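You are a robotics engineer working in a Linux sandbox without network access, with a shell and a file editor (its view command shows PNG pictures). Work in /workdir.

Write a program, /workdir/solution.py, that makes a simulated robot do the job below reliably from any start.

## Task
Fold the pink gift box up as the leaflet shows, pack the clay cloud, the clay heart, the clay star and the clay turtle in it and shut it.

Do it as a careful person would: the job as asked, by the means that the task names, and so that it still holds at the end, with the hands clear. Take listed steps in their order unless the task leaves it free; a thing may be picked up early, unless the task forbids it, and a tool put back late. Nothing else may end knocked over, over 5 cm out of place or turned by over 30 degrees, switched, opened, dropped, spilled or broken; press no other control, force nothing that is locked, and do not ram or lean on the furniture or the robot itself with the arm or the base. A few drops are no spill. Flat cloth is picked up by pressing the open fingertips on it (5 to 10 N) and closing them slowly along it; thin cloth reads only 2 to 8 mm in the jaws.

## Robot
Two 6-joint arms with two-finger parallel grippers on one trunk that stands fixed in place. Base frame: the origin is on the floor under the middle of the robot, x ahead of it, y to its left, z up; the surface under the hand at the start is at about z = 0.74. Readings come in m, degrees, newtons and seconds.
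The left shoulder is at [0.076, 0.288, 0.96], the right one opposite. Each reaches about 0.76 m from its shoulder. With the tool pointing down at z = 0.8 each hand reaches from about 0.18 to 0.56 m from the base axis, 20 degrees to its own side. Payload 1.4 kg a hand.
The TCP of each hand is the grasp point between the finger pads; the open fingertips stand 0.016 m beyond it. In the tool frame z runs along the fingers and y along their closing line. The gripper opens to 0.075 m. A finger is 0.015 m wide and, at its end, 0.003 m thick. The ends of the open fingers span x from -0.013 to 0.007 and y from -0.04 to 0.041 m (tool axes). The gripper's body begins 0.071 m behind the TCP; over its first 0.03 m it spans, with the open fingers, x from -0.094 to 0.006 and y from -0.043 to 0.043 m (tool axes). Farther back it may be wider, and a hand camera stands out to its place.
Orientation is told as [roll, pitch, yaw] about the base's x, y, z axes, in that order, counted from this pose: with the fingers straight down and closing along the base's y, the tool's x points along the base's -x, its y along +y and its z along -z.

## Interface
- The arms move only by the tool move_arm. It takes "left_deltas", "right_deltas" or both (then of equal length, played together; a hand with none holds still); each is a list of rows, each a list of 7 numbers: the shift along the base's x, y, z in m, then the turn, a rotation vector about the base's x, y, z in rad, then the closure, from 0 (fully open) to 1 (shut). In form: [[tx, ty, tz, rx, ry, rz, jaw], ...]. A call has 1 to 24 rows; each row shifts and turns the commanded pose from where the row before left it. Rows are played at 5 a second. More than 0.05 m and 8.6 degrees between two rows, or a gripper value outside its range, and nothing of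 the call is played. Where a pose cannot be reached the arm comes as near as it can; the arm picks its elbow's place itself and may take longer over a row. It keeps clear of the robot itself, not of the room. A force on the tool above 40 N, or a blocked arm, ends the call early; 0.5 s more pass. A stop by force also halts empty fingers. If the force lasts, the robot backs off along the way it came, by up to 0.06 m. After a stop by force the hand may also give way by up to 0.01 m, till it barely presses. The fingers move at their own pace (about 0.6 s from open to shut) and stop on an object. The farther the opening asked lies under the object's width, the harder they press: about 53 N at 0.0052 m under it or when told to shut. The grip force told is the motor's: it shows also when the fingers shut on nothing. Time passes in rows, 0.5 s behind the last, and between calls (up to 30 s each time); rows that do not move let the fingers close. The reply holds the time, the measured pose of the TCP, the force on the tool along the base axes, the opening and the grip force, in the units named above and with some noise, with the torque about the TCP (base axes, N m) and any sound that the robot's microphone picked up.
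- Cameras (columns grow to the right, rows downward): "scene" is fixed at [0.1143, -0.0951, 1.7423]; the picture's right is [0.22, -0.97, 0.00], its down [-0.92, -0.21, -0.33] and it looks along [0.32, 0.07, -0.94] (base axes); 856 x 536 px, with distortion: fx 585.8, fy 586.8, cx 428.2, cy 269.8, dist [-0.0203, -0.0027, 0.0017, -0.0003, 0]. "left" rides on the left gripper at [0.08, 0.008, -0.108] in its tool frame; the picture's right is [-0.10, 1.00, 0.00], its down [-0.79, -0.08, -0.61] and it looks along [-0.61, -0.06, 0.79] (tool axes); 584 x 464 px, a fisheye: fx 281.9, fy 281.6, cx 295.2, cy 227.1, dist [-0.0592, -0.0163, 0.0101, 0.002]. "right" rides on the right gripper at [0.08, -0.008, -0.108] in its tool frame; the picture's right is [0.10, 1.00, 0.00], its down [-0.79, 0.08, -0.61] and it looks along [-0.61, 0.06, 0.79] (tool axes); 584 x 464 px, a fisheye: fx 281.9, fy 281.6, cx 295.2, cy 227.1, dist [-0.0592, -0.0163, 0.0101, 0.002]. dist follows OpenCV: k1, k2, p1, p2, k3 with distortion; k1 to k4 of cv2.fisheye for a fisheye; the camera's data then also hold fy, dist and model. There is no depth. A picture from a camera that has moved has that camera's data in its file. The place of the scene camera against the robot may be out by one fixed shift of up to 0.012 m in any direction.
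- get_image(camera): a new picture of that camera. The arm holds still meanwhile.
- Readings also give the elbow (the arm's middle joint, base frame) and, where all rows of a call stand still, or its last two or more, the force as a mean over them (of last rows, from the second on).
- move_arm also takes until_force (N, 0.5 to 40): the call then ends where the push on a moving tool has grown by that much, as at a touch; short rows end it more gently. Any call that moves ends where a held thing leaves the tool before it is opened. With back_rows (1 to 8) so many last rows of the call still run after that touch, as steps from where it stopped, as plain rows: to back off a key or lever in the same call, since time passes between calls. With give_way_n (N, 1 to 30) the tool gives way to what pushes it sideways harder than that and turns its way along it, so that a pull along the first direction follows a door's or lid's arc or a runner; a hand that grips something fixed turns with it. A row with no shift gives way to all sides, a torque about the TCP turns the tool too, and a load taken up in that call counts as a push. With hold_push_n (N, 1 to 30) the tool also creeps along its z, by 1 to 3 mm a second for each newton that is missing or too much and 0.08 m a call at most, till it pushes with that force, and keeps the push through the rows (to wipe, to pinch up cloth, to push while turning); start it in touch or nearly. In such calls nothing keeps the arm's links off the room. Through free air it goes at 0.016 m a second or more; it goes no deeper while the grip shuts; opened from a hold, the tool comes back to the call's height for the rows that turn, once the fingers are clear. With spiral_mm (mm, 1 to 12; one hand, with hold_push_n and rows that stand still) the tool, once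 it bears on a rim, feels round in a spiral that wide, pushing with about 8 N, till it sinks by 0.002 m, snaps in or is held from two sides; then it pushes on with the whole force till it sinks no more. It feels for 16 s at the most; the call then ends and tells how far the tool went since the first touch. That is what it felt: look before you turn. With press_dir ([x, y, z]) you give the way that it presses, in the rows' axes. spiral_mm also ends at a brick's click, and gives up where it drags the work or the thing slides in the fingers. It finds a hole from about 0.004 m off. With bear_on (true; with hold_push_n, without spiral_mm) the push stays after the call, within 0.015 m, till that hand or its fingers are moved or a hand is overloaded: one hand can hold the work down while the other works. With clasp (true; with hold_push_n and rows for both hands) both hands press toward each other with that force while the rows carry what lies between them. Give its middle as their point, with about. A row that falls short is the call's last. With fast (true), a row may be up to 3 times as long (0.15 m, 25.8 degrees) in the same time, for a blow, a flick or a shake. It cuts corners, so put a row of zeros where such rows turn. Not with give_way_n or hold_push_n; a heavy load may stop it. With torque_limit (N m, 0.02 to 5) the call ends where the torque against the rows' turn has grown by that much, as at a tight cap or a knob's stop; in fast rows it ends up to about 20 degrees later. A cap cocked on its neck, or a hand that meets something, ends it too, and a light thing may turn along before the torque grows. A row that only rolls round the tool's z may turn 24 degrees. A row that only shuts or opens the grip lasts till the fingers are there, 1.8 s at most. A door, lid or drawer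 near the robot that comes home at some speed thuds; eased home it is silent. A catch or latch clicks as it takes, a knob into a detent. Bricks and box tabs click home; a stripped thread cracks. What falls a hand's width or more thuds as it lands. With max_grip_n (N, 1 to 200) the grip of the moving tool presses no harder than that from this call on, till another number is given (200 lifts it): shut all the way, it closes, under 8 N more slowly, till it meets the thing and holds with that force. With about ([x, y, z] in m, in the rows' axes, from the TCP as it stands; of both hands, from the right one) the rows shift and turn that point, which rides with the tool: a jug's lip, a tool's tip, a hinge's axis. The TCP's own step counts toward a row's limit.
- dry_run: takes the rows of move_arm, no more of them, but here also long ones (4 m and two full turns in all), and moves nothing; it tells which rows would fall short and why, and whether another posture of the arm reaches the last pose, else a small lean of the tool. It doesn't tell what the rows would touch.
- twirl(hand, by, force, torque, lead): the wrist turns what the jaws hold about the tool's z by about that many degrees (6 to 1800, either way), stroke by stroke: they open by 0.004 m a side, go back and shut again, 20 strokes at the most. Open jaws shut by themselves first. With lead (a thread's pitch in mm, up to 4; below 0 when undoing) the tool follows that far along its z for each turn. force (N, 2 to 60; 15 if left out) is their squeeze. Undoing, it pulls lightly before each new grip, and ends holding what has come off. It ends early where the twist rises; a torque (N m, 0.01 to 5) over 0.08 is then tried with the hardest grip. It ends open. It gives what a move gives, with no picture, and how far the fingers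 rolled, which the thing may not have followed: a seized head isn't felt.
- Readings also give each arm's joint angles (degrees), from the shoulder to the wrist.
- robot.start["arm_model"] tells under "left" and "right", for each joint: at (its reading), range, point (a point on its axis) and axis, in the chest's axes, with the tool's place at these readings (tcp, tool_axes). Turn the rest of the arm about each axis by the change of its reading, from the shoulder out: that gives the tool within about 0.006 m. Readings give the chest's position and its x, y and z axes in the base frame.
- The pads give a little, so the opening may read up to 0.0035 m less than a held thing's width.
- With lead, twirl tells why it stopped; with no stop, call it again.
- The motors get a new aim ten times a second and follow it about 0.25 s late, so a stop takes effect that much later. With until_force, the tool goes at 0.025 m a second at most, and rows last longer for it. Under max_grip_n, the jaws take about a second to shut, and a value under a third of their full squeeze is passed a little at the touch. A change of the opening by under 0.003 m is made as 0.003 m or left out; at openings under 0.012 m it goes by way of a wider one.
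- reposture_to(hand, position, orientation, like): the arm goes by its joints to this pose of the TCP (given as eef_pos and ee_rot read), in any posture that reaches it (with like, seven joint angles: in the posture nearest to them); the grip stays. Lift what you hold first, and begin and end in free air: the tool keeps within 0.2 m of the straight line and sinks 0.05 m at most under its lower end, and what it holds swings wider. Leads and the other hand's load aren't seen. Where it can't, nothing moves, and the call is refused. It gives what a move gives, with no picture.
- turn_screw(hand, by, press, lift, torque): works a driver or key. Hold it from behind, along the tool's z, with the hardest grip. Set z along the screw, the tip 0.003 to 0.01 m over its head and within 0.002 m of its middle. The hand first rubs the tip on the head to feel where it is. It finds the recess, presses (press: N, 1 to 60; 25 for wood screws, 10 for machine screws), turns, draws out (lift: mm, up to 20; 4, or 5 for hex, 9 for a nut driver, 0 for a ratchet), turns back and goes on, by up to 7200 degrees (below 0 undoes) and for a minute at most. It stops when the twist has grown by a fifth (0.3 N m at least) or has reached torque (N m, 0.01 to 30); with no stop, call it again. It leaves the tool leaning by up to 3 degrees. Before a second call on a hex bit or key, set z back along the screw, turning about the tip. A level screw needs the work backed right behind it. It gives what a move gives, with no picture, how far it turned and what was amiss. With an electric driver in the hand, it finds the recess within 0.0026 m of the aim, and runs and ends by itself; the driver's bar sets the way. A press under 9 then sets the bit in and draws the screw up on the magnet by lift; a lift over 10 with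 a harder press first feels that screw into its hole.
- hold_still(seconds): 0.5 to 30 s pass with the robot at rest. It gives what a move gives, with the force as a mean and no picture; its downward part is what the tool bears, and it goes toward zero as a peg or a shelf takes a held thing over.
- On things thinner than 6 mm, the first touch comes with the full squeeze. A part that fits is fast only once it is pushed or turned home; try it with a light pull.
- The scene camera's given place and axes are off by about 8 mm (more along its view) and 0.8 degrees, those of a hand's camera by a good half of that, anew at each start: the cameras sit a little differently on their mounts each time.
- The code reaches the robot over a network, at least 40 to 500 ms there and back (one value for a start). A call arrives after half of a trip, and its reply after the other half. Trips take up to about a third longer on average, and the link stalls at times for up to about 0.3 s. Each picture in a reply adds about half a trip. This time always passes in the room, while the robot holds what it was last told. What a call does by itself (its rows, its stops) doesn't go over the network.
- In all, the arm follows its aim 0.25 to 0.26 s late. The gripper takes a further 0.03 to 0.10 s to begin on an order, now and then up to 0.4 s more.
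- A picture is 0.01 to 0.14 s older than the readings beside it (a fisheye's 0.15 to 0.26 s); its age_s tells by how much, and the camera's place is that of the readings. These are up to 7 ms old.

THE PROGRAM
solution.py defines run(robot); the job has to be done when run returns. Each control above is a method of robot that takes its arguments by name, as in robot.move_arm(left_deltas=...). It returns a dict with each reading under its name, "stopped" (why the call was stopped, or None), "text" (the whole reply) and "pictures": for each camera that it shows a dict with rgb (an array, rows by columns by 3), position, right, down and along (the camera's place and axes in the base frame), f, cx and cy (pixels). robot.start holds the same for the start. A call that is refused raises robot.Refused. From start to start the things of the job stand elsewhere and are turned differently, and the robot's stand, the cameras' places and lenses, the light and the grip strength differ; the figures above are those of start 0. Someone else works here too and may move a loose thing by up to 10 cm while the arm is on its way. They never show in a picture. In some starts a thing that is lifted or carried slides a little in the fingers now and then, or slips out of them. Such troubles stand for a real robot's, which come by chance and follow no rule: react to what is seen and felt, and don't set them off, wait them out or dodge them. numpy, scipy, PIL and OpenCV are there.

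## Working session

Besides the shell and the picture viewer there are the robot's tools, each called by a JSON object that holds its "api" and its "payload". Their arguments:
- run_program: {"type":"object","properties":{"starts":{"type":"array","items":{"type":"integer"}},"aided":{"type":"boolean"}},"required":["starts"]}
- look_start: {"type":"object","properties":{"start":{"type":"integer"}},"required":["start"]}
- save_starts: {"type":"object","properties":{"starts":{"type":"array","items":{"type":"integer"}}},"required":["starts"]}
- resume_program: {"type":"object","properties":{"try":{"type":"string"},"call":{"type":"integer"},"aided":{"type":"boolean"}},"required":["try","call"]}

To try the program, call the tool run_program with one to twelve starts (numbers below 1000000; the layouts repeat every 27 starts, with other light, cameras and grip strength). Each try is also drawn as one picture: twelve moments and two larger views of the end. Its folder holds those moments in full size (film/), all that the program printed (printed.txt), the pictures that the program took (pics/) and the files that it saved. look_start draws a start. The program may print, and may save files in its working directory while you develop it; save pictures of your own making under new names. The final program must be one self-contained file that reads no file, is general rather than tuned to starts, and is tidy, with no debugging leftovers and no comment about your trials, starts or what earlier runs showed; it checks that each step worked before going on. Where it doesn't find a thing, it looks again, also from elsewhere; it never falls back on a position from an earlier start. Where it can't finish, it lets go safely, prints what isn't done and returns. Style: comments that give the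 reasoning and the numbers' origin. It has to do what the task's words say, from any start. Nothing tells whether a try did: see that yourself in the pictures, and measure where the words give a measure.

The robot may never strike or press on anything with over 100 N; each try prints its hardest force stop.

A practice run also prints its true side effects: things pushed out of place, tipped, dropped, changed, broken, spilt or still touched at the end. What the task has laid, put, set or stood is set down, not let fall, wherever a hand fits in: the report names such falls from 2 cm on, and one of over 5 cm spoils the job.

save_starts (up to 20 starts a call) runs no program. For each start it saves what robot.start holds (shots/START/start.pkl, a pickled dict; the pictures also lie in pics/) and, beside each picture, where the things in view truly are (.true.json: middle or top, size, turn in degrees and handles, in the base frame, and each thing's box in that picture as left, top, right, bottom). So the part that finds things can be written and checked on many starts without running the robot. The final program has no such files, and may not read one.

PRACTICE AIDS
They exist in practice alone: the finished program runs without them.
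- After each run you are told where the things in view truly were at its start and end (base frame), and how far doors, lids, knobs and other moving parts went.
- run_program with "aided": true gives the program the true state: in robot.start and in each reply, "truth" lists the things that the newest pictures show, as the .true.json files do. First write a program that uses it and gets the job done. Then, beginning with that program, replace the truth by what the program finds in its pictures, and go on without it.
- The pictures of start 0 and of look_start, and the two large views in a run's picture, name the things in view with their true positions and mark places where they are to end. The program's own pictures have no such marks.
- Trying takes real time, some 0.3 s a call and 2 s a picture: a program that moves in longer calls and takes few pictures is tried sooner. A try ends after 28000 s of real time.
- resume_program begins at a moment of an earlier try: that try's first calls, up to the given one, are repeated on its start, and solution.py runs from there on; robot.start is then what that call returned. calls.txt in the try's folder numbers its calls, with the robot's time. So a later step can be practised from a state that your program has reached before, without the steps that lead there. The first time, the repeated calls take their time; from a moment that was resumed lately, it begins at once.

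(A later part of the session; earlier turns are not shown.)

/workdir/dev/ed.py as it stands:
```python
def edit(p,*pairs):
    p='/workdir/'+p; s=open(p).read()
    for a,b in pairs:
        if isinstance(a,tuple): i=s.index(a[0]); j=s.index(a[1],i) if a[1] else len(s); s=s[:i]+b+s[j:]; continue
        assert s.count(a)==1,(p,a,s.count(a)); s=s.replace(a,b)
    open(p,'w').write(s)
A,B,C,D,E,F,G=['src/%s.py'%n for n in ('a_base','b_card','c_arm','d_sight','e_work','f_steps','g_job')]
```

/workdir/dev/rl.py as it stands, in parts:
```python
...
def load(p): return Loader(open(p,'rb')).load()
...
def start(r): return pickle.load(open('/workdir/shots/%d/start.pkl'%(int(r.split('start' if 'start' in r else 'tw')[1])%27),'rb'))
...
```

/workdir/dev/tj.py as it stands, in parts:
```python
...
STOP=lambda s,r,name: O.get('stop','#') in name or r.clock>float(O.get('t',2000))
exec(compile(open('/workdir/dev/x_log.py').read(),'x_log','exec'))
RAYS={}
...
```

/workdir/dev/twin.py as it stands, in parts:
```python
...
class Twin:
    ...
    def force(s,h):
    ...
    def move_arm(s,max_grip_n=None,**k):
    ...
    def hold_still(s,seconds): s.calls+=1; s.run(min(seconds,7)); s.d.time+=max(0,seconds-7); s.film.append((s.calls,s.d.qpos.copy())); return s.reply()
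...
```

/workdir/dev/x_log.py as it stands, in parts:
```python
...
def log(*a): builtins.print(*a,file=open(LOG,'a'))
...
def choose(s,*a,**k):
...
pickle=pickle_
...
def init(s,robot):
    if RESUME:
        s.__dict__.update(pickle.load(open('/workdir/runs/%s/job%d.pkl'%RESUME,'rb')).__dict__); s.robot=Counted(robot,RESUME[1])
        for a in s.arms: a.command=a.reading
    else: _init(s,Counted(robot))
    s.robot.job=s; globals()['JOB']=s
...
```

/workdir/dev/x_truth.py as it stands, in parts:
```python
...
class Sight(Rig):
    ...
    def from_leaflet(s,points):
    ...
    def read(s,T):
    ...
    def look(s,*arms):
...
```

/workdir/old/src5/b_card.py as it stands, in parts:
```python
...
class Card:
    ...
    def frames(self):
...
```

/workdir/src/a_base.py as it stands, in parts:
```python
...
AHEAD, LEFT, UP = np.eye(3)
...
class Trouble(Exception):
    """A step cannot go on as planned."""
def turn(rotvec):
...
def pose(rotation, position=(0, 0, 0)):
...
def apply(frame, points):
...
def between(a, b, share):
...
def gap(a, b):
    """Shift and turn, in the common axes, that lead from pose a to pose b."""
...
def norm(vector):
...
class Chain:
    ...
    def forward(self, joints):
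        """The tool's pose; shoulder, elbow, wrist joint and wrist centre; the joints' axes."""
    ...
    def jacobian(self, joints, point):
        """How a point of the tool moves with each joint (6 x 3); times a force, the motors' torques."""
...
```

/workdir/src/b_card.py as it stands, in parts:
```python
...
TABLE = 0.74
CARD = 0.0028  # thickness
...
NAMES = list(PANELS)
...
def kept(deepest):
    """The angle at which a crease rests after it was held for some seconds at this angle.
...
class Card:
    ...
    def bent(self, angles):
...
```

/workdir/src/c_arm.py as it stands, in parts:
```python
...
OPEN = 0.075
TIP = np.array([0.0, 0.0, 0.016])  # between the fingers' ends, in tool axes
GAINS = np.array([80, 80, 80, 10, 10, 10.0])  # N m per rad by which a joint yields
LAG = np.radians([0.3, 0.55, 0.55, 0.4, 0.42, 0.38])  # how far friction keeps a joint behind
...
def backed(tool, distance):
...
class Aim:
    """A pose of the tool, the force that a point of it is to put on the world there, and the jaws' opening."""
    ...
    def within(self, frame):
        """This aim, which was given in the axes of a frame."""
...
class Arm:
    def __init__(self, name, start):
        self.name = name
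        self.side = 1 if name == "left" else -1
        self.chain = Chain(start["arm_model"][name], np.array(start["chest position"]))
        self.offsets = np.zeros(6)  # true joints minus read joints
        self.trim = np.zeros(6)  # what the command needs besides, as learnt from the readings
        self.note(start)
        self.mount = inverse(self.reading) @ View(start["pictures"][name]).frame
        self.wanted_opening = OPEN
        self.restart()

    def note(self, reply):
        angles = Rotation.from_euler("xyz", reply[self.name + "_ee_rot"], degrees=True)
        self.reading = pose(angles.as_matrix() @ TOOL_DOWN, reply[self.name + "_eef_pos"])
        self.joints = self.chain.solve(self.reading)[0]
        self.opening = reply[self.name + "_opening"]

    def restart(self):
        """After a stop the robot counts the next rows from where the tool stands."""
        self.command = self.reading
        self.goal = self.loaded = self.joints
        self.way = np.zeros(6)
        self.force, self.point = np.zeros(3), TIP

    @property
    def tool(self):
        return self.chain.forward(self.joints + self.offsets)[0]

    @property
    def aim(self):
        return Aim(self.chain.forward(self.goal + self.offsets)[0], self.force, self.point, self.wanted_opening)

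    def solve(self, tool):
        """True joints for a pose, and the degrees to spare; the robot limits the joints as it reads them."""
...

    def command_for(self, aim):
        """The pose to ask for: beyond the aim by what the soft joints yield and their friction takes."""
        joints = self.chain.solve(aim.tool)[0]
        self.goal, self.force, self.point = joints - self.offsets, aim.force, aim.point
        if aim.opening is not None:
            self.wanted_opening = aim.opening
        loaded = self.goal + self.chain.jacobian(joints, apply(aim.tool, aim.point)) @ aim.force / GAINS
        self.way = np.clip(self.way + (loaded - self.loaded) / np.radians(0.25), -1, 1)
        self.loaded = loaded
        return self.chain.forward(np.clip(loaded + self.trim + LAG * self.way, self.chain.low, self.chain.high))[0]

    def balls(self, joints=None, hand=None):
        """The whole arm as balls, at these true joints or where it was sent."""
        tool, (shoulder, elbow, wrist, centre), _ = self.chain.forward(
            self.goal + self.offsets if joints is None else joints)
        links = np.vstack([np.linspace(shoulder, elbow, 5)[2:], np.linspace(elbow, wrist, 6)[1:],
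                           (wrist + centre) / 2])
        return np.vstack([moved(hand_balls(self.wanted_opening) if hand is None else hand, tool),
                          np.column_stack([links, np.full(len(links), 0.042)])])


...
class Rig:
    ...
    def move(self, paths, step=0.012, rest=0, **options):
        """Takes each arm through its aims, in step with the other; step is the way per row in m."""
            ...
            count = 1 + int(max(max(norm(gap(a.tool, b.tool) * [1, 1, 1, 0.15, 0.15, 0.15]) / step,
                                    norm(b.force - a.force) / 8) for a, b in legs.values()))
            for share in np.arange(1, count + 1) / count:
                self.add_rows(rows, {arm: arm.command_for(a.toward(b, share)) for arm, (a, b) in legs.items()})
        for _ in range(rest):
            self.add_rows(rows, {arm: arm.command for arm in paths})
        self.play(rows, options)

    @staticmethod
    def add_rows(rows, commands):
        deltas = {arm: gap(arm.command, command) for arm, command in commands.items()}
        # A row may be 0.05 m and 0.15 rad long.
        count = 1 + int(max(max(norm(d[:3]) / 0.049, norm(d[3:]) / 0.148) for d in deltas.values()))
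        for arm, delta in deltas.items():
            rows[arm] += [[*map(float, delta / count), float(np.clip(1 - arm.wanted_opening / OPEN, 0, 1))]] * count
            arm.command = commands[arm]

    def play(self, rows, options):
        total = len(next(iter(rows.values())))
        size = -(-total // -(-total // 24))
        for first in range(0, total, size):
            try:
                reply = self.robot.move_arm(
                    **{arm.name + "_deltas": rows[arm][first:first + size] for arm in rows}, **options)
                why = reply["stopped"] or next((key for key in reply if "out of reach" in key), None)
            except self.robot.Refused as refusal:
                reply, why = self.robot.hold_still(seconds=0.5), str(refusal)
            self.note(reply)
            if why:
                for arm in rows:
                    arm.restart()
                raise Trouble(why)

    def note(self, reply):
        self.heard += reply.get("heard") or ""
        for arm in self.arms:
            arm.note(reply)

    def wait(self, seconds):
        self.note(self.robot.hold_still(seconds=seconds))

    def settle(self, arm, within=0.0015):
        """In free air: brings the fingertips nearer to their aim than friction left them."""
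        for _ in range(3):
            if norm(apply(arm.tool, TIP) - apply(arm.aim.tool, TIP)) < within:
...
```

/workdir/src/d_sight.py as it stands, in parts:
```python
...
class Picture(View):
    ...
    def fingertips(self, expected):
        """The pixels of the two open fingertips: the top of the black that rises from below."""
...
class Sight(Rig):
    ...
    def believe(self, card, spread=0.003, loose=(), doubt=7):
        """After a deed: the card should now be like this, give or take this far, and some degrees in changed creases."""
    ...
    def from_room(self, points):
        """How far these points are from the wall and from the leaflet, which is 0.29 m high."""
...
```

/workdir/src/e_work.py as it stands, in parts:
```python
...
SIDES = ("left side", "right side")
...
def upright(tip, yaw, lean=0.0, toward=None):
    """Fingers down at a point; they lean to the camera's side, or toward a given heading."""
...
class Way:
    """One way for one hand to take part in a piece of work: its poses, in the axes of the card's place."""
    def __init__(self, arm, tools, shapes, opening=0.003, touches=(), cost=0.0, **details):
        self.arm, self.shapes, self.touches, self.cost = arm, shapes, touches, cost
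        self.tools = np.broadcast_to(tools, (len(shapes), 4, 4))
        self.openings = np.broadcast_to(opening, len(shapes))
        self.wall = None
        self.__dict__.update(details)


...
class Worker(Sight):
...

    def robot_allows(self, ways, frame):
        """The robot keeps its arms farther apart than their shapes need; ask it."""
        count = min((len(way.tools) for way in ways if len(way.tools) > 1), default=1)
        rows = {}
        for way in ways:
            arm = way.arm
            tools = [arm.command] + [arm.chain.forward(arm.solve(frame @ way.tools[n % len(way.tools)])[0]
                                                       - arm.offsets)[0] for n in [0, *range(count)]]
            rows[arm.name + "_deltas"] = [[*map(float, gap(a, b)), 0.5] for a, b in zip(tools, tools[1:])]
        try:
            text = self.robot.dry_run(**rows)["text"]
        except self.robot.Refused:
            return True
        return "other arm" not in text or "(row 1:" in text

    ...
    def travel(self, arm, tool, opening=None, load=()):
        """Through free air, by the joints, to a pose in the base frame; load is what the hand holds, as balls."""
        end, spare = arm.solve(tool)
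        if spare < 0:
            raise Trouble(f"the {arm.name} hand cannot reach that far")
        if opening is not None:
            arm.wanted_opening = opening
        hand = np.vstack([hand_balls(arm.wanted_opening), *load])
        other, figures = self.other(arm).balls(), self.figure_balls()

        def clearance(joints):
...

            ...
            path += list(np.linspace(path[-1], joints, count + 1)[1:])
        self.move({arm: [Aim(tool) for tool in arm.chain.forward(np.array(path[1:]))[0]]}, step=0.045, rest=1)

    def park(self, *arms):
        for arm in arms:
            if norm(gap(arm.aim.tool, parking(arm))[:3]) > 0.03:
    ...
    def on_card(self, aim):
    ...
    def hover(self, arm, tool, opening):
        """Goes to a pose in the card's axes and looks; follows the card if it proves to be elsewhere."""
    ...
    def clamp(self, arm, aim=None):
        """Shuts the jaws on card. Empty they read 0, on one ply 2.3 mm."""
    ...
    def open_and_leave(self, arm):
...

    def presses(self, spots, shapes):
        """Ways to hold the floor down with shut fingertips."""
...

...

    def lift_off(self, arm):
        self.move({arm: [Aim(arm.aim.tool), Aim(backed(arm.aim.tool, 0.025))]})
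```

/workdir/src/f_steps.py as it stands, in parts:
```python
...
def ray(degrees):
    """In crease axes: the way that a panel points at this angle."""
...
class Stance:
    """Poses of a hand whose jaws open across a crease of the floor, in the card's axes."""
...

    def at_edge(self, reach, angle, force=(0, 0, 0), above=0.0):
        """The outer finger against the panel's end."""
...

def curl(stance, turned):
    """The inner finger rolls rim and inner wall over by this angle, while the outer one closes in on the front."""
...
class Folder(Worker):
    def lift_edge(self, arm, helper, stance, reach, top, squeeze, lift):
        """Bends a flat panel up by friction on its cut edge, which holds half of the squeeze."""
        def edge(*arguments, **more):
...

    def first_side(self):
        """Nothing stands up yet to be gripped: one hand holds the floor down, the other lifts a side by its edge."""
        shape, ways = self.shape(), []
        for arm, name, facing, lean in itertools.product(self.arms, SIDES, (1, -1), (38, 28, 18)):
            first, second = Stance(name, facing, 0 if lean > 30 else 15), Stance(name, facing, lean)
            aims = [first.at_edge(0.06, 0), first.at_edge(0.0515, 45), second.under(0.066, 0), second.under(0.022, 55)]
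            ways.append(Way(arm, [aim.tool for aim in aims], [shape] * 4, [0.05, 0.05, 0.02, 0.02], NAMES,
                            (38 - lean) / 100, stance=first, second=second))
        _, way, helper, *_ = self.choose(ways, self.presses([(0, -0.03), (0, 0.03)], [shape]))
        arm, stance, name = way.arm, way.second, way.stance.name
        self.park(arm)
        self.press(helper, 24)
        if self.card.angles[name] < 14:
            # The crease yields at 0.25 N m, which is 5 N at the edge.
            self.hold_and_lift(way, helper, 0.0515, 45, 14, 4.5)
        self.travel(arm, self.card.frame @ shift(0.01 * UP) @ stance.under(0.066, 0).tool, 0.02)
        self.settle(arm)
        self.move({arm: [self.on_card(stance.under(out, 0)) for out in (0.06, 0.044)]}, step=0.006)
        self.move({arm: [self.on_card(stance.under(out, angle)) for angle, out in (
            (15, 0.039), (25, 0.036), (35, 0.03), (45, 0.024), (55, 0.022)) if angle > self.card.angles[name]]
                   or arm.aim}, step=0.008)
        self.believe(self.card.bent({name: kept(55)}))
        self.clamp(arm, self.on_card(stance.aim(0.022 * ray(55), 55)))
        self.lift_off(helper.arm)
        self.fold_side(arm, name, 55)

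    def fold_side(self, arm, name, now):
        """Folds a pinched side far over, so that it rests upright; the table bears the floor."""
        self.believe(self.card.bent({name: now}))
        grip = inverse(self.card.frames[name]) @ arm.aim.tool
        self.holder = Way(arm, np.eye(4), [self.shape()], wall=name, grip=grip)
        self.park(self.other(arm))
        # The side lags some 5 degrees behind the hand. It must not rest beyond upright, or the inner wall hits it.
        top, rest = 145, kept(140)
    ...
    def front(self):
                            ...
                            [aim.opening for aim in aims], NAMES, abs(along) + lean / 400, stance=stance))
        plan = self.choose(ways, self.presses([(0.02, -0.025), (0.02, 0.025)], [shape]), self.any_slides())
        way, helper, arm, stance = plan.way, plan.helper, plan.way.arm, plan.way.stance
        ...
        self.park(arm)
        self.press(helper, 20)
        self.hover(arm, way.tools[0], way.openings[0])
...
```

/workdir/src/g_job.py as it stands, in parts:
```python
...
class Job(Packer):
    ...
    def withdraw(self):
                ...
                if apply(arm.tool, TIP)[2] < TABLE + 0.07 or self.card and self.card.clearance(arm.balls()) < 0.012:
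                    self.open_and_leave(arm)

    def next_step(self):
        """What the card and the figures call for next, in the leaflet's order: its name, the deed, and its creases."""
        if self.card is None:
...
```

```bash
cd /workdir; cp -r src /tmp/src_ctx10; cat > /tmp/e.py <<'E'
exec(open('/workdir/dev/ed.py').read())
edit(C,
('''        self.wanted_opening = OPEN
        self.restart()
''','''        self.wanted_opening = OPEN
        self.restart(self.reading)
        self.doubts = []
'''),
(('    def restart(self):','    @property'),'''    def restart(self, command):
        """After a stop, the next rows count from about this pose."""
        self.command = command
        self.goal = self.loaded = self.joints
        self.way = np.zeros(6)
        self.force, self.point = np.zeros(3), TIP
        self.doubts = [1, 1, 1 / 2, 1 / 3]

    def rebase(self):
        """In free air the tool is where it was sent. That tells what the robot took for its command after a stop."""
        if self.doubts:
            miss = self.doubts.pop(0) * gap(self.chain.forward(self.goal)[0], self.reading)
            self.command = pose(turn(miss[3:]) @ self.command[:3, :3], self.command[:3, 3] + miss[:3])

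'''),
(('    def command_for(self, aim):','    def balls('),'''    def bearing(self, aim):
        """The joints to ask for: beyond the aim by what they yield under its force."""
        joints = self.chain.solve(aim.tool)[0]
        return joints - self.offsets + self.chain.jacobian(joints, apply(aim.tool, aim.point)) @ aim.force / GAINS

    def command_for(self, aim):
        """The pose to ask for next. It is ahead by what the joints' friction takes."""
        self.goal, self.force, self.point = self.chain.solve(aim.tool)[0] - self.offsets, aim.force, aim.point
        if aim.opening is not None:
            self.wanted_opening = aim.opening
        loaded = self.bearing(aim)
        self.way = np.clip(self.way + (loaded - self.loaded) / np.radians(0.25), -1, 1)
        self.loaded = loaded
        return self.chain.forward(np.clip(loaded + self.trim + LAG * self.way, self.chain.low, self.chain.high))[0]

'''),
(('    @staticmethod\n    def add_rows','    def note(self, reply):\n        self.heard'),'''    @staticmethod
    def add_rows(rows, commands):
        """Rows are kept as pairs of the pose that they start from and their seven numbers."""
        deltas = {arm: gap(arm.command, command) for arm, command in commands.items()}
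        # A row may be 0.05 m and 0.15 rad long.
        count = 1 + int(max(max(norm(d[:3]) / 0.049, norm(d[3:]) / 0.148) for d in deltas.values()))
        for arm, delta in deltas.items():
            row = [*map(float, delta / count), float(np.clip(1 - arm.wanted_opening / OPEN, 0, 1))]
            rows[arm] += [(between(arm.command, commands[arm], n / count), row) for n in range(count)]
            arm.command = commands[arm]

    def play(self, rows, options):
        total = len(next(iter(rows.values())))
        size = -(-total // -(-total // 24))
        for first in range(0, total, size):
            try:
                reply = self.robot.move_arm(
                    **{arm.name + "_deltas": [row for _, row in rows[arm][first:first + size]] for arm in rows}, **options)
                why, played = reply["stopped"] or next((key for key in reply if "out of reach" in key), None), first + size
            except self.robot.Refused as refusal:
                reply, why, played = self.robot.hold_still(seconds=0.5), str(refusal), first
            self.note(reply)
            if why:
                for arm in rows:
                    sent = rows[arm][played][0] if played < total else arm.command
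                    arm.restart(arm.reading if reply["stopped"] else sent)
                raise Trouble(why)

'''))
edit(E,
('''        self.wall = None
''','''        self.wall = None
        self.loads = []  # aims with the forces that the hand will use, where these are large
'''),
(('    def robot_allows(','        try:\n            text'),'''    def robot_allows(self, ways, frame):
        """The robot keeps its arms farther apart than their shapes need, and goes by the poses asked for; ask it."""
        aims = [way.loads or [Aim(tool) for tool in way.tools] for way in ways]
        count = min((len(some) for some in aims if len(some) > 1), default=1)
        rows = {}
        for way, some in zip(ways, aims):
            arm = way.arm
            tools = [arm.command] + [arm.chain.forward(arm.bearing(aim.within(frame)))[0]
                                     for aim in [Aim(way.tools[0])] + [some[n % len(some)] for n in range(count)]]
            rows[arm.name + "_deltas"] = [[*map(float, gap(a, b)), 0.5] for a, b in zip(tools, tools[1:])]
'''),
('''step=0.045, rest=1)

    def park''','''step=0.045, rest=1)
        arm.rebase()

    def park'''),
(('    def presses(','    def lift_off'),'''    def presses(self, spots, shapes, newtons):
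        """Ways to hold the floor down with shut fingertips."""
        flat = [name for name in NAMES if all(abs(shape.frames[name][2, 2]) > 0.99 for shape in shapes)]
        leans = [(0, 0)] + list(itertools.product((18, 34), range(0, 360, 45)))
        tools = [(upright([*spot, 0.005], yaw, lean, toward), lean)
                 for spot, yaw, (lean, toward) in itertools.product(spots, range(0, 360, 45), leans)]
        return [Way(arm, tool, shapes, 0, flat, lean / 300, loads=[Aim(tool, -newtons * UP)])
                for arm in self.arms for tool, lean in tools]

    def press(self, way):
        self.hover(way.arm, backed(way.tools[0], 0.025), 0)
        self.move({way.arm: [self.on_card(way.tools[0]), self.on_card(way.loads[0])]}, step=0.007)

'''))
edit(F,
(('    def at_edge(','def curl'),'''    def at_edge(self, angle, rise, force=(0, 0, 0), off=(0, 0, 0)):
        """The outer finger's pad against a side's cut edge."""
        return self.aim(0.0515 * ray(angle) - CARD / 2 * ray(angle + 90) + off, rise, -1, force, 0.03)

    def under(self, out, angle):
        """The outer finger under the panel; the hand cannot lie much flatter than 45 degrees."""
        return self.aim(out * ray(angle) - CARD / 2 * ray(angle + 90), max(45, angle), -1,
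                        angle / 10 * ray(angle + 90), 0.03)


'''),
(('    def lift_edge(','    def fold_side('),'''    def first_side(self):
        """Nothing stands up yet to be gripped: one hand holds the floor down, the other picks at a side's edge.

        Friction on the cut edge holds half of the squeeze, which is enough to lift the springy side a little. The
        pad then rolls under it and bears the 5 N at which the crease yields.
        """
        shape, ways = self.shape(), []
        for arm, name, facing, lean in itertools.product(self.arms, SIDES, (1, -1), (38, 28, 18)):
            first, second = Stance(name, facing, 0 if lean > 30 else 15), Stance(name, facing, lean)
            lifts = [first.at_edge(angle, rise, (-squeeze, 0, up)) for angle, rise, squeeze, up in (
                (0, 80, 6, -3), (0, 80, 9, -1.5), (4, 75, 9, 1), (9, 66, 9, 2), (15, 56, 7, 3))]
            unders = [second.under(out, angle) for out, angle in ((0.042, 25), (0.033, 35), (0.026, 45), (0.022, 55))]
            tools = [aim.tool for aim in (lifts[0], lifts[-1], unders[0], unders[-1])]
            ways.append(Way(arm, tools, [shape] * 4, 0.03, NAMES, (38 - lean) / 100, first=first, second=second,
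                            lifts=lifts, unders=unders, loads=lifts[1:] + unders))
        _, way, helper, *_ = self.choose(ways, self.presses([(0, -0.025), (0, 0.025)], [shape], 20))
        arm, name = way.arm, way.first.name
        self.park(arm)
        self.press(helper)
        self.hover(arm, way.first.at_edge(0, 80, off=(0.009, 0, 0.015)).tool, 0.03)
        self.move({arm: [self.on_card(way.first.at_edge(0, 80, (0, 0, -down), (0.009, 0, above)))
                         for down, above in ((0, 0.003), (4, 0))]}, step=0.005)
        self.move({arm: [self.on_card(aim) for aim in way.lifts[:2]]}, step=0.005)
        self.move({arm: [self.on_card(aim) for aim in way.lifts[2:]]}, step=0.004)
        if norm(apply(arm.tool, arm.point) - apply(arm.aim.tool, arm.point)) > 0.022:
            raise Trouble(f"the {name} has slipped off the finger")
        self.move({arm: [self.on_card(aim) for aim in way.unders]}, step=0.007)
        self.believe(self.card.bent({name: kept(55)}))
        self.clamp(arm, self.on_card(way.second.aim(0.022 * ray(55), 55)))
        self.lift_off(helper.arm)
        self.fold_side(arm, name, 55)

'''),
('[(0.02, -0.025), (0.02, 0.025)], [shape])','[(0.02, -0.025), (0.02, 0.025)], [shape], 20)'),
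('self.press(helper, 20)','self.press(helper)'))
edit(G,('''                    self.open_and_leave(arm)

    def next_step''','''                    self.open_and_leave(arm)
                arm.rebase()

    def next_step'''))
edit('dev/x_log.py',('''    if RESUME:
''','''    global RESUME
    if isinstance(RESUME,list):
        def dist(c):
            L=[m for m in pickle.load(open('/workdir/runs/%s/log.pkl'%c[0],'rb'))['moves'] if m['n']<=c[1]][-1]
            return abs(L['clock']-robot.start['clock'])/100+sum(norm(np.subtract(L['r'][k],robot.start[k])) for k in('left_eef_pos','right_eef_pos'))*10
        RESUME=min(RESUME,key=dist); log('resumed',RESUME)
    if RESUME:
'''),("for a in s.arms: a.command=a.reading","for a in s.arms: a.command=a.reading; a.doubts=[1/2,1/3]"))
E
python3 /tmp/e.py; cat dev/tw.py | cut -c1-250; cat dev/two.sh
```

```text
import time,sys,traceback
exec(open('/workdir/dev/twin.py').read())
for _f in ('src/c_arm.py','dev/x_truth.py','src/e_work.py','src/f_steps.py'): exec(compile(open('/workdir/'+_f).read(),_f,'exec'))
np.set_printoptions(suppress=True,linewidth=200,precision=3)
FAR={'cloud':(.22,.42,0),'heart':(.28,.42,0),'star':(.34,.42,0),'turtle':(.40,.42,0)}
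def short(k): return ''.join(w[0] for w in k.split()) if ' ' in k else k
_choose=Worker.choose; CPU=[0]
def choose(s,*a,**k):
    t=time.time()
    try: return _choose(s,*a,**k)
    except Trouble:
        if os.environ.get('WHY'): why(s,*a,**k)
        raise
    finally: CPU[0]+=time.time()-t
Worker.choose=choose
_bring=Worker.bring
def bring(s,p):
    w,h,f=p.way,p.helper,p.frame
    m=[round(float(s.margins(x,f[None])[0]),2) for x in (w,h) if x]+[round(float(s.joint_margin([w,h] if h else [w],w.shapes,f)),2)]
    print('    plan',getattr(w,'name',''),w.arm.name,flat_place(f).round(2),'score %.2f'%p.score,m,'cost %.2f'%w.cost,h and (h.wall,round(h.cost,2)),'%.1fs'%CPU[0]); CPU[0]=0; _bring(s,p)
Worker.bring=bring
def state(W): return ' '.join('%s=%.0f'%(short(k),a) for k,a in W.angles().items() if abs(a)>3)
def steps(J):
    other=lambda: min(SIDES,key=J.card.angles.get)
    ears=lambda: J.ears([k for k in FOLDS if 'ear' in k and J.card.angles[k]<60])
    return [('side1',J.first_side),('side2',lambda:J.side(other()))]+[('ear',ears)]*4+[('raise',J.raise_front),('front',J.front),('back',J.back)]+[(short(n),lambda n=n,t=t:J.lid_flap(n,t)) for n,t in (('left wing',143),('right wing',143),('flap',150)
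def play(W,J,first=0,last=99):
    for k,f in steps(J)[first:last+1]:
        c=W.calls
        try: f()
        except Exception as e: print(k,'FAILED',repr(e) if isinstance(e,Trouble) else traceback.format_exc()[-400:],[(f.name,f.lineno) for f in traceback.extract_tb(e.__traceback__)[2:]],state(W),W.contacts()); return False
        finally: print('%-6s %d-%d t=%.0f'%(k,c,W.calls,W.d.time),flat_place(W.frame()),state(W),W.hits or ''); W.hits={}
    return True

def why(s,ways,helps=(),slides=()):
    places,here=places_around(s.card.frame); steps=np.min([flood(np.zeros(places.shape[:3],bool),here)]+[x[1] for x in slides],0)
    P=places[steps<np.inf]; F=place_at(*P.T); room=s.card_margin([x for w in ways[:1]+ways[-1:] for x in w.shapes],F)
    print('  why: nodes',len(P),'room',(room>0).sum(),'headings',P[:,2].min(),P[:,2].max())
    for L,tag in ((ways,'way'),(helps,'help')):
        rows=[]
        for i,w in enumerate(L):
            m=np.minimum(room,s.margins(w,F,False)); b=m.argmax(); rows.append((i,w.arm.name,round(float(s.own_margin(w)),2),round(float(m[b]),2),P[b].round(2),round(float(s.joint_margin([w],w.shapes,F[b])),2)))
        for r in sorted(rows,key=lambda r:-min(r[2],r[3],r[5]))[:5]+sorted(rows,key=lambda r:-r[3])[:2]: print('   ',tag,*r)
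#!/bin/bash
# runs two commands at once
cd /workdir; (timeout 560 bash -c "$1" > /tmp/a.txt 2>&1 & timeout 560 bash -c "$2" > /tmp/b.txt 2>&1; wait); cat /tmp/a.txt; echo -----; cat /tmp/b.txt
```

```bash
cd /workdir; dev/two.sh "python dev/u4.py 0 0 0 .353 -.079 3 v=1 | cut -c1-220" "python dev/u4.py 5 0 0 .371 .045 -13 v=1 | cut -c1-220"
```

```text
side1 FAILED ^^^^
  File "src/e_work.py", line 120, in margins
    margin[good] = np.minimum(margin[good], self.margin(way.arm, frames[good] @ tool))
                                            ~~~~~~~~~~~^^^^^^^^^^^^^^^^^^^^^^^^^^^^^^
  File "src/e_work.py", line 88, in margin
    (self.from_room(places) - radii).min(-1) / 0.04,
     ^^^^^^^^^^^^^^
AttributeError: 'Folder' object has no attribute 'from_room'
 [('choose', 10), ('choose', 191), ('rated', 186), ('margins', 120), ('margin', 88)]  {}
side1  0-0 t=1 [ 0.353 -0.079  3.   ]  
wall 0.039545297622680664
-----
side1 FAILED ^^^^
  File "src/e_work.py", line 120, in margins
    margin[good] = np.minimum(margin[good], self.margin(way.arm, frames[good] @ tool))
                                            ~~~~~~~~~~~^^^^^^^^^^^^^^^^^^^^^^^^^^^^^^
  File "src/e_work.py", line 88, in margin
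    (self.from_room(places) - radii).min(-1) / 0.04,
     ^^^^^^^^^^^^^^
AttributeError: 'Folder' object has no attribute 'from_room'
 [('choose', 10), ('choose', 191), ('rated', 186), ('margins', 120), ('margin', 88)]  {}
side1  0-0 t=1 [  0.371   0.045 -13.   ]  
wall 0.03935575485229492
```

```bash
cd /workdir; cat dev/x_truth.py | cut -c1-200; sed -n '/^class Sight/,$p' src/d_sight.py
```

```text
class Figure:
    def __init__(s,place,radius=.022,yaw=0): s.place,s.radius,s.yaw=np.array(place,float),radius,yaw
TRUE_={'front wall':'front','wall top':'rim','inner wall':'inner','back wall':'back','lid flap':'flap','left lid wing':'left wing','right lid wing':'right wing'}
LEAF={0:(.60,.06,.58,.5),1:(.54,.1,.65,.5),2:(.64,.16,.66,.56),3:(.65,-.21,1.05,-.21),4:(.45,.22,.53,.6),5:(.59,.22,.66,.6),6:(.61,-.01,.69,.42),7:(.65,.16,.66,.56),8:(.65,.14,.66,.54),9:(.59,.12,.6,.
class Sight(Rig):
    def __init__(s,robot):
        super().__init__(robot); s.card=None; s.figures={}; s.read(robot.start['truth'])
        a,b=np.array(LEAF[getattr(robot,'layout',19)]).reshape(2,2); d=unit(b-a); n=np.array([d[1],-d[0]])
        s.leaflet=((a+b)/2+n*.05,np.array([d,n]),np.array([norm(b-a)/2+.015,.065]))
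    def from_leaflet(s,points):
        c,A,h=s.leaflet; return norm(np.maximum(np.abs((points[...,:2]-c)@A.T)-h,0))
    def read(s,T):
        ang=dict(s.card.angles) if s.card else {}; F=s.card.frame if s.card else None
        for t in T:
            n=t['name']
            if n=='pink gift box' and t['tilt']<4: F=pose(about(UP,t['yaw']+90),[t['centre'][0],t['centre'][1],0.74])
            elif n.startswith('clay'): s.figures[n[5:]]=Figure(t['centre'],.022,t['yaw'])
            elif 'now' in t: ang[TRUE_.get(n[14:],n[14:])]=t['now']
        s.card=Card(F,ang)
    def believe(s,card,spread=.003): s.card=card
    def look(s,*arms):
        for a in arms: s.read(s.robot.get_image(camera=a.name)['truth'])
class Sight(Rig):
    def __init__(self, robot):
        super().__init__(robot)
        self.state, self.covariance = np.zeros(len(SPREAD)), np.diag(SPREAD ** 2)
        self.card = None
        self.figures = {}
        self.taken = set()  # names of the figures that are in a hand or packed, and not looked for
        self.leaflet = None
        self.wall = 0.45  # the table's left end may stand at a wall; the left arm's foot needs this much room
        self.holder = None  # how a hand holds the card by a wall, if one does

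    @staticmethod
    def card_of(state, flat=False):
        height, *tilt = state[TILT] * (not flat)
        frame = pose(turn([*tilt, 0]) @ about(UP, np.degrees(state[2])), [*state[:2], TABLE + height])
        return Card(frame, dict(zip(FOLDS, np.degrees(state[CREASES]))))

    def camera(self, picture, state=None):
        """The camera's true pose, and how it moves with each of its errors."""
        errors = (self.state if state is None else state)[picture.errors]
        if picture.arm:
            chain = picture.arm.chain
            tool, points, axes = chain.forward(picture.joints + errors[:6] + errors[6:12])
            moves = [twists(axes, np.array([chain.foot, *points, points[3]]))] * 2
            # The fingertips are seen, so the camera's mount can only be turned about them.
            pivot, mount = tool @ shift(TIP), shift(-TIP) @ picture.arm.mount
        else:
            pivot, mount, moves = picture.frame, np.eye(4), []
        axes = pivot[:3, :3].T
        moves += [np.hstack([0 * axes, axes]), twists(axes, pivot[:3, 3])]
        return pivot @ pose(turn(errors[-3:]), errors[-6:-3]) @ mount, np.vstack(moves)

    def fit(self, picture, mean, covariance):
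        """Iterated Kalman update; the search for edges narrows from round to round."""
        state, prior = mean.copy(), np.linalg.inv(covariance)
        for number in range(10):
            card, (camera, moves) = self.card_of(state), self.camera(picture, state)
            edges = Edges(card, camera, picture)
            if len(edges.panels) < 5:
                return Fit(0, 0, 0, mean, covariance)
            hinges = np.array([card.axes(name) for name in FOLDS])
            slopes = np.zeros((len(edges.panels), len(state)))
            shifts, turns = edges.levers[:, 3:], edges.levers @ twists(np.eye(3), card.frame[:3, 3]).T
            slopes[:, PLACE] = np.column_stack([shifts[:, :2], turns[:, 2]])
            slopes[:, TILT] = np.column_stack([shifts[:, 2], turns[:, :2]])
            slopes[:, CREASES] = edges.levers @ twists(-hinges[:, :3, 1], hinges[:, :3, 3]).T * CARRIED_BY[edges.panels]
            slopes[:, picture.errors] = -edges.levers @ moves.T
            widths = np.clip(np.sqrt(dot(slopes @ covariance, slopes)).clip(max=22) * 1.3 * 0.68 ** number, 1.6, None)
            misses = edges.find(widths)
            found, misses, step = np.isfinite(misses), np.nan_to_num(misses), 0 * state
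            # Neighbouring points share their errors, so each counts as three times as unsure as it is.
            noise = 9 * (0.6 ** 2 + (0.0006 * edges.scale) ** 2) + widths ** 2
            for _ in range(4):
                weights = found / noise / (1 + ((misses - slopes @ step) / widths) ** 2) ** 2
                information = prior + slopes.T * weights @ slopes
                step = np.linalg.solve(information, slopes.T @ (weights * misses) + prior @ (mean - state))
            state = state + step
        right, wrong = Edges(self.card_of(state), self.camera(picture, state)[0], picture).verdict()
        return Fit(right - 2 * wrong, right, wrong, state, np.linalg.inv(information))

    def reset(self, index, value, spread, state=None, covariance=None):
        """The filter's state with some of its parts known anew."""
        state = (self.state if state is None else state).copy()
        covariance = (self.covariance if covariance is None else covariance).copy()
        index = np.arange(len(state))[index]
        covariance[index], covariance[:, index] = 0, 0
        state[index], covariance[index, index] = value, np.square(spread)
        return state, covariance

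    def seeds(self, pictures, around, far, turned):
        """The few places within this distance and turn that put most of the card on pink."""
        shape = Card(np.eye(4), self.card.angles if self.card else None)
        points = np.vstack([apply(shape.frames[name], 0.8 * panel.rim[::2] + 0.2 * panel.rim.mean(0))
                            for name, panel in PANELS.items()])
        steps = np.linspace(-far, far, 25)
        places = around + np.array(list(itertools.product(steps, steps, np.arange(-turned, turned + 1, 6))))
        scores = np.zeros(len(places))
        for picture in pictures:
            worth = cv2.GaussianBlur(np.where(picture.pink, 1.0, -1.5 * ~picture.unknown), (0, 0), 4)
            frames = inverse(self.camera(picture)[0]) @ place_at(*places.T)
            for part in np.array_split(np.arange(len(places)), 1 + len(places) // 3000):
                scores[part] += sample(worth, picture.project(apply(frames[part], points)), 0).sum(1)
        found = []
        for _ in range(3):
            found.append(places[scores.argmax()])
            scores[norm((places - found[-1]) / [0.03, 0.03, 15]) < 1] = -np.inf
        return [place * [1, 1, np.pi / 180] for place in found]

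    @staticmethod
    def good(fit):
        return fit.wrong <= 0.16 * fit.right + 2

    def study(self, picture, far=0.12, turned=30):
        """Fits the card to a picture; tells whether it is there as believed, or within this distance and turn."""
        if picture.arm:
            self.state, self.covariance = self.reset(picture.errors.start + np.arange(6, 12), 0, POSTURE)
        self.state, self.covariance = self.reset(TILT, 0, [0.005, 0.05, 0.05] if self.holder else 1e-4)
        best = self.fit_creases(picture, self.state, self.covariance)
        if not self.good(best):
            fits = [self.fit_creases(picture, *self.reset(PLACE, seed, [0.012, 0.012, 0.07]))
                    for seed in self.seeds([picture], flat_place(self.card.frame), far, turned)]
            best = max([fit for fit in fits if fit.right > 45] + [best], key=lambda fit: fit.score)
        if self.good(best):
            self.state, self.covariance = best.state, best.covariance
            self.card = self.card_of(self.state, flat=True)
        for arm in self.arms:
            arm.offsets = self.state[ERRORS[arm.name]][:12].reshape(2, 6).sum(0)
        return self.good(best)

    def fit_creases(self, picture, *prior):
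        """Like fit, but a crease that is all but unknown is tried at several angles."""
        best = self.fit(picture, *prior)
        for index in np.flatnonzero(np.diag(prior[1])[CREASES] > np.radians(20) ** 2) + CREASES.start:
            fits = [self.fit(picture, *self.reset([index], angle, 0.2, *prior))
                    for angle in np.radians(np.arange(0, 101, 20))]
            scores = [fit.score for fit in fits]
            if np.ptp(scores) > 12 and max(scores) > best.score:
                best = fits[np.argmax(scores)]
                prior = self.reset([index], best.state[index], 0.15, *prior)
        return best

    def believe(self, card, spread=0.003, loose=(), doubt=7):
        """After a deed: the card should now be like this, give or take this far, and some degrees in changed creases."""
        self.state[PLACE] = flat_place(card.frame) * [1, 1, np.pi / 180]
        self.covariance[PLACE, PLACE] += np.diag([1, 1, 60]) * spread ** 2
        for index, name in enumerate(FOLDS, CREASES.start):
            if name in loose or abs(card.angles[name] - self.card.angles[name]) > 0.5:
                self.state, self.covariance = self.reset([index], np.radians(card.angles[name]), np.radians(doubt))
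            elif card.angles[name] > 5:
                self.covariance[index, index] += np.radians(0.7) ** 2
        self.card = self.card_of(self.state, flat=True)

    def picture(self, arm, picture=None):
        name = arm.name if arm else "scene"
        if picture is None:
            if arm:
                self.wait(0.5)  # a hand's picture is a quarter of a second old
            picture = self.robot.get_image(camera=name)["pictures"][name]
        return Picture(picture, arm, np.vstack([other.balls() for other in self.arms if other is not arm]))

    def look(self, arm, strict=True, **search):
        """Looks with a hand's camera, or with the scene's; gives the names of the figures seen."""
        picture = self.picture(arm)
        self.believe(self.card, 0.001)
        found, seen = self.study(picture, **search), self.spot_figures(picture)
        if strict and not found:
            raise Trouble("the card does not look as it should")
        return seen

    def mount_camera(self, arm, pictures):
        """Shifts the camera's mount till the open fingertips are where the pictures show them."""
        tips = TIP + np.array([[0.006, side * (arm.opening / 2 + 0.0025), 0] for side in (1, -1)])
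        expected = pictures[0].project(apply(inverse(arm.mount), tips))
        pixels = np.median([picture.fingertips(expected) for picture in pictures], 0)
        rays = pictures[0].rays(pixels) @ arm.mount[:3, :3].T
        across = np.eye(3) - rays[:, :, None] * rays[:, None]
        place = np.linalg.solve(across.sum(0), np.einsum("kij,kj->i", across, tips))
        if norm(place - arm.mount[:3, 3]) < 0.025:
            arm.mount = pose(arm.mount[:3, :3], place)

    def fit_all(self, pictures, state):
        """Learns anew from these pictures; gives their score, how many of them fit, and the filter's state."""
        covariance, fits = np.diag(SPREAD ** 2), []
        for picture in pictures:
            if picture.arm:
                state, covariance = self.reset(picture.errors.start + np.arange(6, 12), 0, POSTURE, state, covariance)
            fit = self.fit(picture, state, covariance)
            if self.good(fit):
                state, covariance = fit.state, fit.covariance
                fits.append(fit)
        return sum(fit.score for fit in fits), len(fits), state, covariance

    def find_blank(self, pictures):
        """Searches the table for the flat blank, and learns the arms' errors from its known cut."""
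        outcomes, seeds = [], []
        for x, y, heading in self.seeds(pictures[:3], np.array([0.4, 0, 0]), 0.24, 177):
            # Turned end for end about a point 0.07 m toward the lid, the blank covers nearly the same ground.
            seeds += [(x, y, heading), (x + 0.14 * np.cos(heading), y + 0.14 * np.sin(heading), heading + np.pi)]
        for seed in seeds:
            outcomes.append(self.fit_all(pictures, self.reset(PLACE, seed, 0, 0 * SPREAD)[0]))
            if outcomes[-1][1] == len(pictures):
                break
        score, count, state, covariance = max(outcomes, key=lambda outcome: outcome[0])
        if count < 0.7 * len(pictures) or score < 300:
            raise Trouble("the flat blank is not to be seen")
        state[2] = (state[2] + np.pi) % (2 * np.pi) - np.pi
        self.state, self.covariance, self.card = state, covariance, self.card_of(state)
        for arm in self.arms:
            arm.offsets = state[ERRORS[arm.name]][:6].copy()

    def spot_figures(self, picture):
        """Notes the figures that this picture shows better than they were known, or elsewhere; gives their names."""
        camera, seen = self.camera(picture)[0], []

        def on_table(pixels):
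            rays = picture.rays(pixels) @ camera[:3, :3].T
            far = (TABLE + FIGURE_HEIGHT / 2 + 0.001 - camera[2, 3]) / np.minimum(rays[:, 2], -1e-3)
            return camera[:3, 3] + far[:, None] * rays, far, rays

        for name, mask in picture.colours.items():
            parts = ndimage.label(ndimage.binary_closing(mask, iterations=2))[0]
            sizes = np.bincount(parts.ravel())
            for part in np.argsort(-sizes[1:])[:4] + 1 if name not in self.taken else ():
                blob = parts == part
                pixels = np.argwhere(blob)[:, ::-1]
                (place,), (far,), (ray,) = on_table([pixels.mean(0)])
                # From above a figure covers some 10 square cm, from the side 5.
                area = len(pixels) * (far / picture.focal[0]) ** 2
                if len(pixels) < 14 or not 2e-4 < area < 25e-4 or not (0.1 < place[0] < 0.9 and abs(place[1]) < 0.7):
                    continue
                ring = ndimage.binary_dilation(blob, iterations=4) & ~ndimage.binary_dilation(blob)
                hidden = picture.dark[ring].mean() > 0.08 or area < 4.5e-4 or blob[[0, -1]].any() or blob[:, [0, -1]].any()
                spread = 0.001 + 0.012 * far / ray[2] ** 2 + 0.012 * hidden
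                known = self.figures.get(name)
                if not known or spread < 1.3 * known.spread or norm(place - known.place) > 2 * (spread + known.spread):
                    self.figures[name] = Figure(place, on_table(pixels)[0] - place, spread)
                seen.append(name)
                break
        return seen

    def find_leaflet(self, pictures):
        """Triangulates its print, and gives those points. It stands like a tent, 0.4 m wide; it counts as a block."""
        sift, features, points = cv2.SIFT_create(contrastThreshold=0.02), [], [np.zeros((0, 3))]
        for picture in pictures:
            mask = ~ndimage.binary_dilation(ndimage.binary_opening(picture.unknown, iterations=3), iterations=5)
            spots, marks = sift.detectAndCompute(cv2.cvtColor(picture.rgb, cv2.COLOR_RGB2GRAY), mask.astype("uint8"))
            if len(spots) > 10:
                camera = self.camera(picture)[0]
                features.append((camera[:3, 3], picture.rays([spot.pt for spot in spots]) @ camera[:3, :3].T, marks))
        for (a, rays, marks), (b, others, more) in itertools.combinations(features, 2):
            # Only rays that lie in one plane with both cameras can meet.
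            unlike = cdist(marks, more) + 1e4 * (np.abs(unit(np.cross(b - a, rays)) @ others.T) > 0.02)
            first, second = np.sort(unlike, 1)[:, :2].T
            matched = (first < 0.7 * second) & (first < 230)
            rays, others = rays[matched], others[unlike.argmin(1)[matched]]
            normals = np.cross(rays, others)
            far = dot(np.cross(b - a, others), normals) / (dot(normals, normals) + 1e-12)
            points.append((a + far[:, None] * rays)[(far > 0.1) & (norm(normals) > 0.15)])
        points = np.vstack(points)
        points = points[((points > [0.36, -0.8, TABLE + 0.02]) & (points < [1.15, 0.8, TABLE + 0.3])).all(1)]
        chance, best = np.random.default_rng(0), np.zeros((0, 3))
        for _ in range(400 * (len(points) > 20)):
            a, b, c = points[chance.choice(len(points), 3, replace=False)]
            normal = unit(np.cross(b - a, c - a) + 1e-12)
            near = points[(np.abs((points - a) @ normal) < 0.012) & (norm(points - a) < 0.45)]
            if abs(normal[2]) < 0.6 and len(near) > len(best):
                best = near
        best = best[(cdist(best, best) < 0.05).sum(1) > 3]
        if len(best) < 20:
            return best[:0]
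        normal = np.linalg.svd(best - best.mean(0), full_matrices=False)[2][2]
        normal *= -np.sign(normal[2])  # the board leans back
        axes = np.array([unit(normal[:2]), unit(normal[1::-1] * [-1, 1])])
        foot = (best.mean(0) @ normal - TABLE * normal[2]) / norm(normal[:2])
        along = best[:, :2] @ axes[1]
        offsets = along - along[:, None]
        fitting = (offsets >= 0) & (offsets < 0.43)
        printed = fitting[fitting.sum(1).argmax()]
        low, high = along[printed].min(), along[printed].max()
        rim = max(0.015, 0.4 - (high - low))
        self.leaflet = axes, np.array([[foot - 0.005, low - rim], [foot + 0.17, high + rim]])
        return best[printed]

    def from_room(self, points):
        """How far these points are from the wall and from the leaflet, which is 0.29 m high."""
        if self.leaflet is None:
            beside = 0.52 - points[..., 0]  # till it is found, keep to the near half of the table
        else:
            axes, (low, high) = self.leaflet
            local = points[..., :2] @ axes.T
            beside = norm(np.maximum(np.maximum(low - local, local - high), 0))
        return np.minimum(np.maximum(beside, points[..., 2] - TABLE - 0.29), self.wall - points[..., 1])
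```

```bash
cd /workdir; cat > /tmp/e.py <<'E'
exec(open('/workdir/dev/ed.py').read())
edit('dev/x_truth.py',("s.card=None; s.figures={};","s.card=None; s.figures={}; s.taken=set(); s.holder=None; s.wall=.46;"),
("    def read(s,T):","    def from_room(s,p): return np.minimum(np.maximum(s.from_leaflet(p),p[...,2]-TABLE-.29),s.wall-p[...,1])\n    def read(s,T):"),
("def believe(s,card,spread=.003)","def believe(s,card,*a)"),("def look(s,*arms):","def look(s,*arms,**k):"))
E
python3 /tmp/e.py; dev/two.sh "python dev/u4.py 0 0 0 .353 -.079 3 v=1 | cut -c1-220" "python dev/u4.py 5 0 0 .371 .045 -13 v=1 | cut -c1-220"
```

```text
       2  [ 0.353 -0.079  3.   ] {}
       3  [ 0.353 -0.079  3.   ] {}
       5  [ 0.353 -0.079  2.97 ] {'floor|left finger1': 5.2, 'floor|left finger-1': 17.6}
       6  [ 0.353 -0.079  2.97 ] {'floor|left finger1': 4.9, 'floor|left finger-1': 17.2}
       8  [ 0.353 -0.079  2.969] {'table|right finger-1': 10.4, 'floor|left finger1': 4.9, 'floor|left finger-1': 17.2}
       9  [ 0.353 -0.079  2.966] {'floor|left finger1': 4.6, 'floor|left finger-1': 18.0, 'right side|right finger-1': 9.7}
       10  [ 0.353 -0.078  2.956] {'floor|left finger1': 2.7, 'floor|left finger-1': 19.5}
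side1 FAILED Trouble('the right side has slipped off the finger') []  {'floor|left finger1': 2.7, 'floor|left finger-1': 19.5}
side1  0-10 t=19 [ 0.353 -0.078  2.956]  
wall 3.68770694732666
-----
       2  [  0.371   0.045 -13.   ] {}
       3  [  0.371   0.045 -13.   ] {}
       5  [  0.371   0.045 -12.964] {'floor|right finger1': 16.3, 'floor|right finger-1': 6.5}
       6  [  0.371   0.045 -12.953] {'floor|right finger1': 16.2, 'floor|right finger-1': 6.3}
       8  [  0.371   0.045 -12.949] {'table|left finger1': 7.2, 'floor|right finger1': 16.2, 'floor|right finger-1': 6.2}
       9  [  0.371   0.045 -12.944] {'left side|left finger1': 9.6, 'floor|right finger1': 16.6, 'floor|right finger-1': 6.0}
       10  [  0.371   0.044 -12.922] {'floor|right finger1': 22.3}
side1 FAILED Trouble('the left side has slipped off the finger') []  {'floor|right finger1': 22.3}
side1  0-10 t=19 [  0.371   0.044 -12.922]  
wall 3.774536371231079
```

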